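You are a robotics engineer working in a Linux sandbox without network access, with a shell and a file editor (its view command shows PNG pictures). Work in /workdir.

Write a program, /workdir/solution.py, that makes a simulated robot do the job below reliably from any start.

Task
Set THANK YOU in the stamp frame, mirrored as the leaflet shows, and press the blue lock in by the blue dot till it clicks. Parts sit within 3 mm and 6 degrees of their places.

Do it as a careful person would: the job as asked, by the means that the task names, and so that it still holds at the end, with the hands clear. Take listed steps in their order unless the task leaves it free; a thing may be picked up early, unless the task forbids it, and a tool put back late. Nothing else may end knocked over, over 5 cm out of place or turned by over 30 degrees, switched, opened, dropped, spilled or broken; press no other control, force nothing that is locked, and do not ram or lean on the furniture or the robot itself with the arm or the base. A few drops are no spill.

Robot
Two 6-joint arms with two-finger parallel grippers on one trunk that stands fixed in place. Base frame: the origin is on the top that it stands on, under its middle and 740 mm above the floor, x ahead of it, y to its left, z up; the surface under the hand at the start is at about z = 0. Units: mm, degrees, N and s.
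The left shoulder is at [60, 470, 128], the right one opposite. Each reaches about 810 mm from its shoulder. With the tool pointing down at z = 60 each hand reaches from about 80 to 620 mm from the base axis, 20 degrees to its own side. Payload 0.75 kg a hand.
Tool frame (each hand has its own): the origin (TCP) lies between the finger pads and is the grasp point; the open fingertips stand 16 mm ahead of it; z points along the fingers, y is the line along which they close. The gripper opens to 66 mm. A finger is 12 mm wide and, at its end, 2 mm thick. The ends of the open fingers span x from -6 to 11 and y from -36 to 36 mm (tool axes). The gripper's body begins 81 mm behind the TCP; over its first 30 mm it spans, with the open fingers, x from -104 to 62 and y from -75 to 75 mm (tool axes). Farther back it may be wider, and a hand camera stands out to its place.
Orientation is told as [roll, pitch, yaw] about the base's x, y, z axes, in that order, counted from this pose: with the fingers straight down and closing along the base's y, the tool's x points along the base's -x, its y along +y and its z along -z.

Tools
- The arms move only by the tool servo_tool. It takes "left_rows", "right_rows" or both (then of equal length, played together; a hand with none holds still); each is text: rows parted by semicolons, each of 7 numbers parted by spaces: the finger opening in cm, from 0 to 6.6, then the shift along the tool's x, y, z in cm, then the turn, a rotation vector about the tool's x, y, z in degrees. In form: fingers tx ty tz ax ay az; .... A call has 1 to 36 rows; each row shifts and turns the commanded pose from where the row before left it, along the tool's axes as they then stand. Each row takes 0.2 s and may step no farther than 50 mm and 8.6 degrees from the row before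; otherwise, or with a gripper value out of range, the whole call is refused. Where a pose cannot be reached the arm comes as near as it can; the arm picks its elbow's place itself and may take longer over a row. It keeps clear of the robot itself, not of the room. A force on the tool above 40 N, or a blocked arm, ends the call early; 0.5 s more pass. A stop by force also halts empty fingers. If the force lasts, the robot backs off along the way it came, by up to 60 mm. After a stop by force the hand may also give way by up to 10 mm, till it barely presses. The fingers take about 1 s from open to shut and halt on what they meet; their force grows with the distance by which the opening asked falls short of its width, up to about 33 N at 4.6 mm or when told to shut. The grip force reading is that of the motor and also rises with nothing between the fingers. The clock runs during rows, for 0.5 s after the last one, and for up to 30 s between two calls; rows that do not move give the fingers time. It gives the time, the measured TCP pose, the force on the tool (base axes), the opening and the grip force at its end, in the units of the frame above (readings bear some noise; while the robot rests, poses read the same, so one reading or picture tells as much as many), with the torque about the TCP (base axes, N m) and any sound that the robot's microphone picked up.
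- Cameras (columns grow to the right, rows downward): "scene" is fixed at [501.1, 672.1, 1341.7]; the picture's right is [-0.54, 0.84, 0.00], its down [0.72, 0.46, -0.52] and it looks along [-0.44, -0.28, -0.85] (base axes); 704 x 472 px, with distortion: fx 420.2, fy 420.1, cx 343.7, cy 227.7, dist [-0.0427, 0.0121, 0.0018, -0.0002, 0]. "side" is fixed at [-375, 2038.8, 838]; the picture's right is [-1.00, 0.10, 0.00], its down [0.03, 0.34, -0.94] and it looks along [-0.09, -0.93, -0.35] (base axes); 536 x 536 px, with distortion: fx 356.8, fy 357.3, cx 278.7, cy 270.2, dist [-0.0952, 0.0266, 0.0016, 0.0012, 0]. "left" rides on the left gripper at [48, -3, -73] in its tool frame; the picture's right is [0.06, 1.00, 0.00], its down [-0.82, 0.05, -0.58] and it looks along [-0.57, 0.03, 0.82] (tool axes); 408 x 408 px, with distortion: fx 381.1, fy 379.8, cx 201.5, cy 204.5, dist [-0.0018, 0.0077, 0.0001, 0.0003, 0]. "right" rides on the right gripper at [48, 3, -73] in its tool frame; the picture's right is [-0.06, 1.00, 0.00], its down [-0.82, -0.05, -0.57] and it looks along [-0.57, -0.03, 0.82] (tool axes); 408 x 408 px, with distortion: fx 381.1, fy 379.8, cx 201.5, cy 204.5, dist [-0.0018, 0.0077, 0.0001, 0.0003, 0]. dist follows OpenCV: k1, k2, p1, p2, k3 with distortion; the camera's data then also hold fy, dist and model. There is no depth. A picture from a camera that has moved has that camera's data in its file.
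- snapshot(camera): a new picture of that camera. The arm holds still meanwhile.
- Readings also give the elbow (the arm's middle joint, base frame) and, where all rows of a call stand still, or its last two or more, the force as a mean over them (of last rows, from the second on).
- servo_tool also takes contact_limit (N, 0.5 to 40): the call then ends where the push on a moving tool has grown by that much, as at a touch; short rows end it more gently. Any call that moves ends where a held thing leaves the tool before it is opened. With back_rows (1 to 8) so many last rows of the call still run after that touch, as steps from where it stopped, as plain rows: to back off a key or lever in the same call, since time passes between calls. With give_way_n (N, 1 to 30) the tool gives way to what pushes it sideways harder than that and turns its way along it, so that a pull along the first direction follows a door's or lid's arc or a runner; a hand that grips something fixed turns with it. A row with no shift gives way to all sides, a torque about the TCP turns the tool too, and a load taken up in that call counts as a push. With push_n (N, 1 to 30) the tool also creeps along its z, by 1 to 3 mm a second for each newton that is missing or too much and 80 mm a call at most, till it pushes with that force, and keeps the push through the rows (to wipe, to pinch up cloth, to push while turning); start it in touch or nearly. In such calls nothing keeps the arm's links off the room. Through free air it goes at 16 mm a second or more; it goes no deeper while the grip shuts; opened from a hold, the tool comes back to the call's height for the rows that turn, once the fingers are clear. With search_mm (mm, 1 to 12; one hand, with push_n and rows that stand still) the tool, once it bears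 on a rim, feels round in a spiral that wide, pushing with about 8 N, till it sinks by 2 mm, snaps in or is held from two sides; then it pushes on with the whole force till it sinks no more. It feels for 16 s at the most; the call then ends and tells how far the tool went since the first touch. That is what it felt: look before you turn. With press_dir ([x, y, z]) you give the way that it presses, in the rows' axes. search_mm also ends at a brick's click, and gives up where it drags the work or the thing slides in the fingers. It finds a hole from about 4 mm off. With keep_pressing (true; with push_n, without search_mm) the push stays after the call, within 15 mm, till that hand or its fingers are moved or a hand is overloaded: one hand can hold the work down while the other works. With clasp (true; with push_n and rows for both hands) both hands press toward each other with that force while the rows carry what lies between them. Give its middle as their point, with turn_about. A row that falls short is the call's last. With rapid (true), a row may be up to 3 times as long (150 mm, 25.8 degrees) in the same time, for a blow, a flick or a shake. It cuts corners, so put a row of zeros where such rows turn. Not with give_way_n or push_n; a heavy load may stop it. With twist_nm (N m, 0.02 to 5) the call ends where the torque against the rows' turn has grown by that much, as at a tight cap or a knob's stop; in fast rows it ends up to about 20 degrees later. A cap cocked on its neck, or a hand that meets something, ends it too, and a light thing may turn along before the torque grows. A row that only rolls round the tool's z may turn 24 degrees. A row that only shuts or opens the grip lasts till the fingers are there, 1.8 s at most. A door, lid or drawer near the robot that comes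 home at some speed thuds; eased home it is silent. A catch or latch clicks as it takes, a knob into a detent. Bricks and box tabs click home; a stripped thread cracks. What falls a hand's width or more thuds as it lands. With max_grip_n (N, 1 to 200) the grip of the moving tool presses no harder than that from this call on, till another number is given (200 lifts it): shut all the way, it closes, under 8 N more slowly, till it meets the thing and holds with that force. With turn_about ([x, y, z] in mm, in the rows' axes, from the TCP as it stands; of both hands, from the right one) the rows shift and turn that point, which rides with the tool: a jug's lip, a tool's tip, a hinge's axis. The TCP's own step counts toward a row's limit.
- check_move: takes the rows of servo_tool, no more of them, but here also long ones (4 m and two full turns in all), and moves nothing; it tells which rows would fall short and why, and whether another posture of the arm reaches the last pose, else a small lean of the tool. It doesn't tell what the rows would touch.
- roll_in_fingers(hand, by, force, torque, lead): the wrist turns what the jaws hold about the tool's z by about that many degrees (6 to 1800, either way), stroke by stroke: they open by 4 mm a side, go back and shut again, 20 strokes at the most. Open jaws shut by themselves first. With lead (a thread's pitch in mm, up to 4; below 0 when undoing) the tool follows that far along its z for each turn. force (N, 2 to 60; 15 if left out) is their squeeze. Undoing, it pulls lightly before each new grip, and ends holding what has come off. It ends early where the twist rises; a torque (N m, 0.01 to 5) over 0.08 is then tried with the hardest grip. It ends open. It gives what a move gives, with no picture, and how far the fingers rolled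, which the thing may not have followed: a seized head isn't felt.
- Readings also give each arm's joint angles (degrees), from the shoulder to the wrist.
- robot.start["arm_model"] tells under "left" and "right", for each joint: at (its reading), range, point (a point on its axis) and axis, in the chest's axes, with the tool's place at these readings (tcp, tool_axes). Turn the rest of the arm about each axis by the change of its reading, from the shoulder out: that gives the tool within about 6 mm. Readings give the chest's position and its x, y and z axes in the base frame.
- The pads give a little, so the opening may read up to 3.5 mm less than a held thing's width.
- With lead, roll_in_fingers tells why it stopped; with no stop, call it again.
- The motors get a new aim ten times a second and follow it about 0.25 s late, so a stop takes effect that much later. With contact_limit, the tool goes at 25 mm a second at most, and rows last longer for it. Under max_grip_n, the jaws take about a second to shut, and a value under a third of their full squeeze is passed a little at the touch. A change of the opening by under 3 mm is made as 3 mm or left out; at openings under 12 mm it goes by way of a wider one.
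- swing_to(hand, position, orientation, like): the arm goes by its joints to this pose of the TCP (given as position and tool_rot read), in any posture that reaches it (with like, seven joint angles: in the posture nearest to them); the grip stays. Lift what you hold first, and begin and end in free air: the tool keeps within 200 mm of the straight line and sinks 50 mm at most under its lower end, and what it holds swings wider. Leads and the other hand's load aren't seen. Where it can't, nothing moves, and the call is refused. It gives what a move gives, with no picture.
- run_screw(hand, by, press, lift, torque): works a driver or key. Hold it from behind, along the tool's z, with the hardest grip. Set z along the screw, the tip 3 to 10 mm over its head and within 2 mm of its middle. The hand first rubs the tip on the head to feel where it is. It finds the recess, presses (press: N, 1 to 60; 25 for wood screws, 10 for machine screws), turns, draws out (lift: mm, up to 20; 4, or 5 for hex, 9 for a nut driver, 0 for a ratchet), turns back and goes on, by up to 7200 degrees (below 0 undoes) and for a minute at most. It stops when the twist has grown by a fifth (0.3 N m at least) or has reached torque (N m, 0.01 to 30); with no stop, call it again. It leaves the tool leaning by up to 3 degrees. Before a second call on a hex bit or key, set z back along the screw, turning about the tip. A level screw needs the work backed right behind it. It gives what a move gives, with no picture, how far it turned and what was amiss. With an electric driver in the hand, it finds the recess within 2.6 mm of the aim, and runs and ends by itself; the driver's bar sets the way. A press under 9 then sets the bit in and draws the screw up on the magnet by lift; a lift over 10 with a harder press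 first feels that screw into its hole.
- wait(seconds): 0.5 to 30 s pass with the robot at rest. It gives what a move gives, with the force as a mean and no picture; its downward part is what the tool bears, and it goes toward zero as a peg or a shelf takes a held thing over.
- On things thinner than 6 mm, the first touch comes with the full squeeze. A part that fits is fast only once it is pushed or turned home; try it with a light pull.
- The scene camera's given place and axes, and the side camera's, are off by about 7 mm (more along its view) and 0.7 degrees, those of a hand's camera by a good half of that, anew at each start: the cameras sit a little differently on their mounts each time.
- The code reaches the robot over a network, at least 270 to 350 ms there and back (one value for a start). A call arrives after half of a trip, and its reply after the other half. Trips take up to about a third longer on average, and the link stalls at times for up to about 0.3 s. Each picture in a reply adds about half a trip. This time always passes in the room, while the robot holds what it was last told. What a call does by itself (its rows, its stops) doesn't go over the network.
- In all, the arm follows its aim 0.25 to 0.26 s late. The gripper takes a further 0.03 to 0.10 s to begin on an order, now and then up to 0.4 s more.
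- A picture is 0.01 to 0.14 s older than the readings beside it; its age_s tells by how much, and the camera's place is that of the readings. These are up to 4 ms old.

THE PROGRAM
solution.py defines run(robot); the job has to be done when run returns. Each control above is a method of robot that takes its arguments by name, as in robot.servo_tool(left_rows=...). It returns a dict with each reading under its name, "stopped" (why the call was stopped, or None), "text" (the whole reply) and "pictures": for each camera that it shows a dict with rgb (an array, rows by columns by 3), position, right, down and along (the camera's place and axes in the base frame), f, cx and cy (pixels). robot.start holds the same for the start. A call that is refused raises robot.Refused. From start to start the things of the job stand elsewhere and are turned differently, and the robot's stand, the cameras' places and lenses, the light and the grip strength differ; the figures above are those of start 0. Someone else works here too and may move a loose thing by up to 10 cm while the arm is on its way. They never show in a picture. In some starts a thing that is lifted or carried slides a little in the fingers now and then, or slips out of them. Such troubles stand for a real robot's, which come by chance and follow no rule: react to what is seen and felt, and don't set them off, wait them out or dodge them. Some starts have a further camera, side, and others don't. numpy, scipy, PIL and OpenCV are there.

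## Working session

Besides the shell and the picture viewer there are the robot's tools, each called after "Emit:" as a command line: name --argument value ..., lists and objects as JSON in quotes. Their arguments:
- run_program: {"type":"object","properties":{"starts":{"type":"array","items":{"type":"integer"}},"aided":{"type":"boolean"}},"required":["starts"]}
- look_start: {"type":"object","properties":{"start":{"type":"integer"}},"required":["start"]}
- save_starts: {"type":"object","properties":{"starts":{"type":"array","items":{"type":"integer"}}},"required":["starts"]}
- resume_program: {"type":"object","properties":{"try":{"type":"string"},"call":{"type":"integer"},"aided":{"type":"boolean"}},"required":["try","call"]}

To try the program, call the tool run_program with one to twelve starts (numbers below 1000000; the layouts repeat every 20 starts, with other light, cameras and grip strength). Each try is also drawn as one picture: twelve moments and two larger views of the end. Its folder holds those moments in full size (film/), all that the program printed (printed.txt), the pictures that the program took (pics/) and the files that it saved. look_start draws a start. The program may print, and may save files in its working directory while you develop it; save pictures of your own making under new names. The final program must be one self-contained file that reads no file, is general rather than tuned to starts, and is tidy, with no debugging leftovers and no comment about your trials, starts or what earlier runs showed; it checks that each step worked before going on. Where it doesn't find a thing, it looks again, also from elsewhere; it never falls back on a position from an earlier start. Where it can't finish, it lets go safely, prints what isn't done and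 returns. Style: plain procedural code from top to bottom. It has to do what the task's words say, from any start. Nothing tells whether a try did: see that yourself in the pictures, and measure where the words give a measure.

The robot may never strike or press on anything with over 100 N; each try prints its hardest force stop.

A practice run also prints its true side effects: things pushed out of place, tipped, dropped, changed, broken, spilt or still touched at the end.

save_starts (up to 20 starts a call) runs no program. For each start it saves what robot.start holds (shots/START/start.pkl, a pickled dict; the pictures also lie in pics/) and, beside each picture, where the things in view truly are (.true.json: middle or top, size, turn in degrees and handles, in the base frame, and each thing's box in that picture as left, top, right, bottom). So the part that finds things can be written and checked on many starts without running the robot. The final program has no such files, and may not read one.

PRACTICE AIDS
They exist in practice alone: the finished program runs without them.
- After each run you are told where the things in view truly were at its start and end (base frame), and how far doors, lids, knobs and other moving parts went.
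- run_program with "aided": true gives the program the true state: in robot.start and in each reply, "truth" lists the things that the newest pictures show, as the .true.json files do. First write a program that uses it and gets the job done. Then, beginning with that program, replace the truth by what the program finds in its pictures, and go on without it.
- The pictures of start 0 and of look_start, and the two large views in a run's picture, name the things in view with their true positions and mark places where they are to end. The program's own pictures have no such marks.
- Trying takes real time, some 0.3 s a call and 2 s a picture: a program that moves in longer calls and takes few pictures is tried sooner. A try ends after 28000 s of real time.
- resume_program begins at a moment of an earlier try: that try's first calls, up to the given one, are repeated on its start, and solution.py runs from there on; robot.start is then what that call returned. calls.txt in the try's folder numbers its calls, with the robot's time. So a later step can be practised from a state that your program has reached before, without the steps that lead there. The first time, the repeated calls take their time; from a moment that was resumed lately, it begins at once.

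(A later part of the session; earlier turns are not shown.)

```bash
cd /workdir && ls && wc -l p*.py && cat p1*.py p2*.py
```

```text
__pycache__
build.sh
cal1.pkl
cal13.pkl
cal5.pkl
cal9.pkl
calib2.py
col.py
data
dev.py
devhooks.py
devtail.py
dlib.py
e12.py
ed.py
fric.py
grid.py
letters.pkl
lib.py
mkdata.py
mlib.py
old
p1.py
p2.py
p3.py
p4.py
p5.py
p6.py
p7.py
p9.py
pics
rep.py
runs
shots
show.py
solution.py
start0
summ.py
t0.py
t1.py
t10.py
t11.py
t2.py
t3.py
t4.py
t5.py
t6.py
t7.py
t8.py
t9.py
t_finger.py
t_finger2.py
tr.py
v
view.py
xlib.py
  221 p1.py
  230 p2.py
  240 p3.py
  185 p4.py
  339 p5.py
  172 p6.py
  218 p7.py
  147 p9.py
 1752 total
"""Sets THANK YOU in the stamp frame and presses the blue lock in.

The hand cameras do all the seeing. The arms are calibrated on the frame and its
board, the parts are found by fitting their edges, and each part is then stood
up or handed over as needed, lowered into the channel and slid up to the last.

Lengths are in mm and angles in radians. Poses are 4 x 4 matrices, singly or in
stacks. A part's x runs along the line of type, its y is the letter's up and its
z points out of the printing face. The frame's axes are those of a set letter.
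"""
import functools
import itertools
from types import SimpleNamespace

import cv2
import numpy as np
from scipy.optimize import least_squares
from scipy.spatial.transform import Rotation

DEG = np.pi / 180
X, Y, Z = np.eye(3)
CORNERS = np.array(list(itertools.product([-0.5, 0.5], repeat=3)))
INNARDS = np.array(list(itertools.product([-0.4, 0, 0.4], repeat=3)))

# The parts, in the order in which they are set, starting away from the blue dot.
LINE = ['T', 'H', 'A', 'N', 'K', 'spacer', 'Y', 'O', 'U', 'lock']
LETTER_WIDTHS = dict(T=18, H=20, A=24, N=22, K=19, Y=23, O=25, U=21, E=17, L=16, W=30)
SIZES = {name: np.array([width, 28.0, 33.0]) for name, width in LETTER_WIDTHS.items()}
SIZES.update(spacer=np.array([12.0, 28.0, 28.0]), lock=np.array([16.0, 28.0, 29.0]),
             unread=np.array([22.0, 28.0, 33.0]))
ARC = np.column_stack([np.cos(np.linspace(0, 2 * np.pi, 33)), np.sin(np.linspace(0, 2 * np.pi, 33))])
# The strokes of the mirrored letters, in a square from -1 to 1.
STROKES = dict(
    A=[[(-1, -1), (0, 1), (1, -1)], [(-0.67, -0.35), (0.67, -0.35)]],
    E=[[(-1, 1), (1, 1), (1, -1), (-1, -1)], [(1, 0), (-0.65, 0)]],
    H=[[(-1, 1), (-1, -1)], [(1, 1), (1, -1)], [(-1, 0), (1, 0)]],
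    K=[[(1, 1), (1, -1)], [(-1, 1), (1, -0.2)], [(0.35, 0.19), (-1, -1)]],
    L=[[(1, 1), (1, -1), (-1, -1)]],
    N=[[(-1, 1), (-1, -1), (1, 1), (1, -1)]],
    O=[ARC],
    T=[[(-1, 1), (1, 1)], [(0, 1), (0, -1)]],
    U=[[(-1, 1), *(ARC[16:] * [1, 0.7] - [0, 0.3]), (1, 1)]],
    W=[[(-1, 1), (-0.5, -1), (0, 0.6), (0.5, -1), (1, 1)]],
    Y=[[(-1, 1), (0, 0), (1, 1)], [(0, 0), (0, -1)]])
INK_HEIGHT, INK_RELIEF = 18.6, 1.9
BEVEL = 0.25
BOARD_SIZE = np.array([540.0, 280.0, 12.0])
FRAME_SIZE = np.array([230.0, 52.0, 26.0])
LEAFLET_SIZE = np.array([590.0, 100.0, 300.0])
LEAFLET_LEAN = 33 * DEG
CHANNEL_SIZE = np.array([201.2, 28.5, 14.5])
DOT_X = -108.9
BOARD_TOP = BOARD_SIZE[2]
FRAME_TOP = BOARD_TOP + FRAME_SIZE[2]
CHANNEL_FLOOR = FRAME_TOP - CHANNEL_SIZE[2]
PARTS_TOP = 58.0
ENTRY_GAP = 7.0

# The arms.
SIDE = dict(left=1, right=-1)
UPPER_ARM, FOREARM, WRIST_TO_TCP = np.hypot(300, 60), 300.0, 200.0
ELBOW_KINK = np.arctan2(60, 300)
TOOL_DOWN = np.diag([-1.0, 1.0, -1.0, 1.0])
WIDE_OPEN = 66.0
FINGER_ROOM = 6.5
PAD_GIVE = 0.9
FINGERTIP = np.array([3.3, 0.0, 16.0])
# Cross-sections of a finger: the tool's z, its span in x, and its span in y beyond half the opening.
FINGER_SECTIONS = [(16, (-1.6, 8.3), (0, 2.1)), (-30, (-17.5, 18), (4.2, 20.4)), (-60, (-30, 27), (6, 27))]
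# The gripper's rail, motor, camera and wrist, as opposite corners in the tool's axes.
HAND_BOXES = [((-32, -78, -104), (26, 78, -76)), ((-104, -24, -135), (-30, 24, -84)),
              ((36, -16, -100), (64, 16, -64)), ((-36, -32, -230), (36, 32, -104))]
PARKED = np.array([0, -15, 105, 0, 90, 0]) * DEG


# ---------------------------------------------------------------- geometry

def make_pose(rotation=np.eye(3), position=(0, 0, 0)):
    rotation, position = np.asarray(rotation, float), np.asarray(position, float)
    pose = np.zeros(np.broadcast_shapes(rotation.shape[:-2], position.shape[:-1]) + (4, 4))
    pose[..., :3, :3], pose[..., :3, 3], pose[..., 3, 3] = rotation, position, 1
    return pose


def shift(vector):
    return make_pose(position=vector)


def turn(axis, angle=1.0):
    """The pose that turns about an axis, or by a rotation vector."""
    vector = np.asarray(axis) * np.asarray(angle)[..., None]
    matrices = Rotation.from_rotvec(vector.reshape(-1, 3)).as_matrix()
    return make_pose(matrices.reshape(vector.shape + (3,)))


def invert(pose):
    back = np.swapaxes(pose[..., :3, :3], -1, -2)
    return make_pose(back, -(back @ pose[..., :3, 3:])[..., 0])


def carry(pose, points):
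    """Points given in a pose's axes, in the axes that the pose is given in."""
    return points @ np.swapaxes(pose[..., :3, :3], -1, -2) + pose[..., None, :3, 3]


def nudge(pose, step):
    """A pose shifted and turned on the spot by six numbers in the base's axes."""
    rotation = turn(step[..., 3:6])[..., :3, :3] @ pose[..., :3, :3]
    return make_pose(rotation, pose[..., :3, 3] + step[..., :3])


def difference(pose, origin):
    """The step that nudges origin to pose."""
    rotation = pose[..., :3, :3] @ np.swapaxes(origin[..., :3, :3], -1, -2)
    vector = Rotation.from_matrix(rotation.reshape(-1, 3, 3)).as_rotvec()
    return np.concatenate([pose[..., :3, 3] - origin[..., :3, 3],
                           vector.reshape(rotation.shape[:-1])], -1)


def length(vector):
    return np.linalg.norm(vector, axis=-1)


def unit(vector):
    return vector / (length(vector)[..., None] + 1e-12)


def ramp(value, low, high):
    """0 at low, 1 at high."""
    return np.clip((value - low) / (high - low), 0, 1)


def grid(*axes):
    return np.array(list(itertools.product(*axes)), float)


def box_distance(points, pose, size):
    """How far points lie outside a box; negative inside."""
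    beyond = np.abs((points - pose[:3, 3]) @ pose[:3, :3]) - size / 2
    return length(np.maximum(beyond, 0)) + np.minimum(beyond.max(-1), 0)


# ---------------------------------------------------------------- kinematics

def shoulder(hand):
    return np.array([60.0, 470.0 * SIDE[hand], 128.0])


def forward(hand, joints):
    swing, lift, elbow, twist, bend, roll = np.moveaxis(joints, -1, 0)
    upper = turn(Z, swing) @ turn(Y, lift + ELBOW_KINK)
    fore = turn(Z, swing) @ turn(Y, lift + elbow)
    tool = fore @ turn(Z, twist) @ turn(Y, bend) @ turn(Z, roll)
    tool[..., :3, 3] = (shoulder(hand) + UPPER_ARM * upper[..., :3, 2]
                        + FOREARM * fore[..., :3, 2] + WRIST_TO_TCP * tool[..., :3, 2])
    return tool


def inverse(hand, tool):
    """Joint angles with the elbow up; the arm is stretched where the pose is too far."""
    wrist = tool[..., :3, 3] - WRIST_TO_TCP * tool[..., :3, 2] - shoulder(hand)
    cosine = (length(wrist) ** 2 - UPPER_ARM ** 2 - FOREARM ** 2) / (2 * UPPER_ARM * FOREARM)
    fold = np.arccos(np.clip(cosine, -1, 1))
    swing = np.arctan2(wrist[..., 1], wrist[..., 0])
    lift = (np.arctan2(length(wrist[..., :2]), wrist[..., 2])
            - np.arctan2(FOREARM * np.sin(fold), UPPER_ARM + FOREARM * np.cos(fold)))
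    rest = turn(Y, -lift - fold) @ turn(Z, -swing) @ tool
    return np.stack([swing, lift - ELBOW_KINK, fold + ELBOW_KINK,
                     np.arctan2(rest[..., 1, 2], rest[..., 0, 2]),
                     np.arccos(np.clip(rest[..., 2, 2], -1, 1)),
                     np.arctan2(rest[..., 2, 1], -rest[..., 2, 0])], -1)


def gravity_loads(joints):
    """How gravity loads the shoulder, the elbow and the two joints after it, each on a scale of about 1."""
    _, lift, elbow, twist, bend, _ = np.moveaxis(joints, -1, 0)
    upper, fore = np.sin(lift + ELBOW_KINK), np.sin(lift + elbow)
    tool = np.cos(lift + elbow) * np.cos(twist) * np.sin(bend) + fore * np.cos(bend)
    return np.stack([0.6 * upper + 0.36 * fore + 0.1 * tool - 0.8, 0.9 * fore + 0.25 * tool - 0.8,
                     np.sin(twist) * np.sin(bend), tool], -1)


def joint_errors(joints, calibration):
    """How far the joints truly stand from their readings: offsets, and sag under gravity."""
    errors = np.broadcast_to(calibration[:6], joints.shape).copy()
    errors[..., 1:5] += gravity_loads(joints) * calibration[6:10]
    return errors


def friction_band(joints):
    """Reading minus command lies in a band: its middle and half width. A joint turns only at the band's edge."""
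    loads = gravity_loads(joints)
    middle = np.array([0, 1.44, 0.48, 0.07, -0.06, 0]) + loads[..., :1] * [0, 1.6, 0, 0, 0, 0] + loads[..., 3:] * [0, 0, 0, 0, 0.3, 0]
    half = np.array([0.17, 1.2, 0.48, 0.22, 0.19, 0.21]) + loads[..., :1] * [0, 0.7, 0, 0, 0, 0]
    return middle * DEG, half * DEG


def true_pose(arm, joints):
    return forward(arm.hand, joints + joint_errors(joints, arm.calibration))


def joints_for(arm, tool):
    joints = inverse(arm.hand, tool)
    return joints - joint_errors(joints - joint_errors(joints, arm.calibration), arm.calibration)


def nominal_mount(hand):
    side = SIDE[hand]
    return shift([47.8, -3 * side, -73.7]) @ turn(Z, (90 - 3.45 * side) * DEG) @ turn(X, -35.1 * DEG)


def camera_mount(arm):
    return nudge(nominal_mount(arm.hand), arm.calibration[10:])


def strain(joints):
    """A cost that grows toward the limits of the joints and is infinite beyond them."""
    low = np.array([-120, -45, 22, -95, 15, -169]) * DEG
    high = np.array([120, 80, 140, 95, 119, 169]) * DEG
    margin = np.minimum(joints - low, high - joints) / (np.array([10, 10, 25, 50, 12, 15]) * DEG)
    return np.where((margin > 0).all(-1), (np.clip(1 - margin, 0, 1) ** 2).sum(-1), np.inf)


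# ---------------------------------------------------------------- clearance

def box_surface(low, high, spacing):
    low, high = np.array(low, float), np.array(high, float)
    points = grid(*[np.linspace(a, b, int((b - a) / spacing) + 2) for a, b in zip(low, high)])
    return points[((points == low) | (points == high)).any(1)]


def box_corners(boxes):
    return np.vstack([grid(*zip(low, high)) for low, high in boxes])


def finger_points(opening):
    points = []
    for side in (-1, 1):
        tip, middle, root = finger_corners(opening, side).reshape(3, 4, 3)
        rings = [tip + (middle - tip) * part for part in (0, 0.13, 0.27, 0.45, 0.7, 1)] + [(middle + root) / 2, root]
        points += rings + [(ring[:2].mean(0), ring[2:].mean(0)) for ring in rings[2:]]
    return np.vstack(points)


@functools.cache
def body_points():
    points = np.vstack([box_surface(low, high, 26) for low, high in HAND_BOXES[:3]])
    return np.vstack([points[points[:, 2] > -120], box_surface(*HAND_BOXES[3], 70)])


def slab(top):
    return shift([300, 0, top - 100]), np.array([3000, 3000, 200])


def leaflet_box(world):
    return world.leaflet @ shift(LEAFLET_SIZE * [0, 0.5, 0.5]), LEAFLET_SIZE


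def frame_boxes(world):
    """The frame's four walls, its floor and its stops."""
    solids = [([0, side * 20.1, 0], [230, 11.8, 26]) for side in (-1, 1)] + [([side * 107.8, 0, 0], [14.4, 52, 26]) for side in (-1, 1)]
    solids += [([0, 0, -7.25], [230, 52, 11.5]), ([0, 0, -9], [252, 30, 8]), ([0, 0, -9], [30, 74, 8])]
    return [(world.frame @ shift(middle), np.array(size)) for middle, size in solids]


def part_boxes(world, skip=None):
    return [(thing.pose, thing.size) for thing in world.things if thing is not skip]


def obstacles(world, skip=None):
    """The boxes that a hand keeps clear of, as poses and sizes. At first it stays high and near."""
    trunk = (shift([-20, 0, 500]), np.array([140, 140, 1000]))
    if world.leaflet is None:
        return [trunk, slab(90), (shift([1060, 0, 0]), np.array([1000, 2000, 1000]))]
    return [trunk, slab(0), leaflet_box(world), (world.board, BOARD_SIZE)] + frame_boxes(world) + part_boxes(world, skip)


def clearance(tools, points, boxes):
    """The least distance, up to 30 mm, from points that ride on each tool pose to the boxes."""
    middle = (points.min(0) + points.max(0)) / 2
    radius = length(points - middle).max()
    middles = carry(tools, middle[None])[:, 0]
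    gaps = np.full(len(tools), 30.0)
    for pose, size in boxes:
        near = box_distance(middles, pose, size) < radius + 30
        if near.any():
            local = carry((invert(pose) @ tools[near]).astype(np.float32), points.astype(np.float32))
            beyond = np.abs(local) - (size / 2).astype(np.float32)
            gaps[near] = np.minimum(gaps[near], beyond.max(-1).min(-1))
    return gaps


def hand_points(arm):
    """The gripper with whatever it holds."""
    points = [finger_points(arm.width), body_points()]
    if arm.held is not None:
        points.append(carry(arm.grip, CORNERS * arm.held.size))
    return np.vstack(points)


# ---------------------------------------------------------------- moving

def note_reply(world, reply):
    world.reply = reply
    world.clicked |= 'click' in reply['text']
    for arm in world.arms:
        rotation = Rotation.from_euler('xyz', reply[arm.hand + '_tool_rot'], degrees=True).as_matrix()
        arm.reading = make_pose(rotation, reply[arm.hand + '_position']) @ TOOL_DOWN
        arm.joints = inverse(arm.hand, arm.reading)
        arm.width = float(np.clip(reply[arm.hand + '_gripper_width'], 0, WIDE_OPEN))


def whereabouts(arm):
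    """The tool's true pose. The skew is how its last picture's pose differed from its reading."""
    return true_pose(arm, inverse(arm.hand, nudge(arm.reading, arm.skew)))


def effort(hand, path):
    """How many rows each step of a path through joint space needs."""
    poses = forward(hand, path)
    steps = difference(poses[1:], poses[:-1])
    return np.maximum(length(steps[:, :3]) / 47, length(steps[:, 3:]) / (8.2 * DEG)) + 1e-6


def play(world, arm, commands, **options):
    """Runs through commanded joint angles, a row or more each. False if the robot ended the move early."""
    path = np.vstack([arm.command, commands])
    counts = np.ceil(effort(arm.hand, path)).astype(int)
    pieces = [np.linspace(start, end, count + 1)[1:] for start, end, count in zip(path, commands, counts)]
    poses = forward(arm.hand, np.vstack([arm.command, *pieces]))
    steps = difference(invert(poses[:-1]) @ poses[1:], np.eye(4)) / [10, 10, 10, DEG, DEG, DEG]
    rows = [' '.join(f'{value:.4f}' for value in [arm.opening / 10, *step]) for step in steps]
    for first in range(0, len(rows), 36):
        note_reply(world, world.robot.servo_tool(**{arm.hand + '_rows': ';'.join(rows[first:first + 36])}, **options))
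        if world.reply['stopped'] or 'out of reach' in world.reply['text']:
            arm.command, arm.in_step = arm.joints, False
            return False
    arm.command = commands[-1]
    return True


def drive(world, arm, path):
    """Takes the readings along a path. Each joint is led across its friction band a row before it has to turn,
    and one that is stuck beyond the band keeps some of that further lead for its first few degrees."""
    path = np.vstack([arm.joints, path])
    middle, half = friction_band(path)
    lead = arm.command - arm.joints + middle[0]
    senses = [np.clip(lead / half[0], -1, 1)]
    stuck = np.clip(lead - senses[0] * half[0], -0.5 * DEG, 0.5 * DEG)
    for step in np.diff(path, axis=0):
        senses.append(np.clip(senses[-1] + step / (0.05 * DEG), -1, 1))
    senses = np.array(senses[1:] + senses[-1:])
    further = stuck * (stuck * senses > 0) * np.exp(-np.abs(path - path[0]) / (2 * DEG))
    return play(world, arm, path - middle + senses * half + further)


def set_fingers(world, arm, opening):
    arm.opening = opening
    play(world, arm, arm.command[None])


def swing(world, arm, joints):
    """Goes to joint angles by an absolute command, so that the rows which follow start from a known pose."""
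    tool = forward(arm.hand, joints)
    angles = Rotation.from_matrix((tool @ TOOL_DOWN)[:3, :3]).as_euler('xyz', degrees=True)
    try:
        note_reply(world, world.robot.swing_to(hand=arm.hand, position=tool[:3, 3].tolist(), orientation=angles.tolist(),
                                               like=list(world.reply[arm.hand + '_joint angles'])))
    except world.robot.Refused:
        return
    arm.in_step = not world.reply['stopped']
    arm.command = joints if arm.in_step else arm.joints


def route(world, arm, goal):
    """A path through joint space to the goal, arched as high as it takes to stay clear of everything."""
    parts = np.linspace(0, 1, 61)[:, None]
    boxes, points, best = obstacles(world, arm.held) + [slab(PARTS_TOP)], hand_points(arm), None
    for lift, elbow in [(0, 0), (-5, 0), (-12, 6), (-22, 16), (-35, 35)]:
        arch = np.sqrt(np.abs(np.sin(np.pi * parts))) * np.array([0, lift, elbow, 0, 0, 0]) * DEG
        path = arm.joints + parts * (goal - arm.joints) + arch
        gaps = clearance(true_pose(arm, path), points, boxes)
        if best is None or gaps.min() > best[0]:
            best = gaps.min(), path
        if gaps.min() >= min(gaps[0], gaps[-1], 24) - 2:
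            break
    progress = np.r_[0, np.cumsum(1.08 * effort(arm.hand, best[1]))]
    pace = np.r_[0.5, np.ones(int(progress[-1])), 0.5, 0.15]
    marks = np.cumsum(pace) / pace.sum() * progress[-1]
    return np.column_stack([np.interp(marks, progress, angles) for angles in best[1].T])


def move_joints(world, arm, joints):
    """A move through free air, which begins by parking the other arm."""
    other = world.arms[arm is world.arms[0]]
    if np.abs(joints - PARKED).max() > 1e-6 and np.abs(other.joints - PARKED).max() > 8 * DEG:
        move_joints(world, other, PARKED)
    arm.skew = np.zeros(6)
    for _ in range(3):
        if not arm.in_step:
            swing(world, arm, arm.joints - [0, 3 * DEG, 0, 0, 0, 0])
        if drive(world, arm, route(world, arm, joints)):
            return


def travel(world, arm, tool):
    move_joints(world, arm, joints_for(arm, tool))


def glide(world, arm, tool, pace=8.0):
    """A straight move at a pace in mm a row."""
    here = whereabouts(arm)
    way = difference(tool, here)
    count = int(max(length(way[:3]) / pace, length(way[3:]) / (4 * DEG))) + 1
    parts = np.cumsum(np.r_[np.ones(count), 0.3]) / (count + 0.3)
    readings = forward(arm.hand, joints_for(arm, nudge(here, way * parts[:, None])))
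    return drive(world, arm, inverse(arm.hand, nudge(readings, -arm.skew)))


def tip_miss(arm, tool):
    """How the fingertips are shifted and turned from where a tool pose would put them, in the tool's axes."""
    return difference(invert(tool @ shift(FINGERTIP)) @ whereabouts(arm) @ shift(FINGERTIP), np.eye(4))


def place_tool(world, arm, tool, tolerances):
    """Glides to a pose and corrects what friction leaves over, until the fingertips are within
    tolerance along each of the tool's axes. False if something is in the way."""
    for _ in range(4):
        if not glide(world, arm, tool):
            return False
        miss = tip_miss(arm, tool)
        if length(miss[:3]) > 8:
            return False
        if (np.abs(miss) < [*tolerances, *[1.5 * DEG] * 3]).all():
            break
    return True


def rise(world, arm, direction=Z):
    """Draws the hand straight out until it and its load are above all the parts."""
    here = whereabouts(arm)
    way = (PARTS_TOP + 12 - carry(here, hand_points(arm))[:, 2].min()) / direction[2]
    return way < 8 or glide(world, arm, shift(direction * way) @ here, pace=12)


def look(world, arm):
    shot = world.robot.snapshot(camera=arm.hand)['pictures'][arm.hand]
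    view = make_view(arm, shot, arm.width)
    arm.skew = difference(forward(arm.hand, view.joints), arm.reading)
    read_colours(view)
    return view
```

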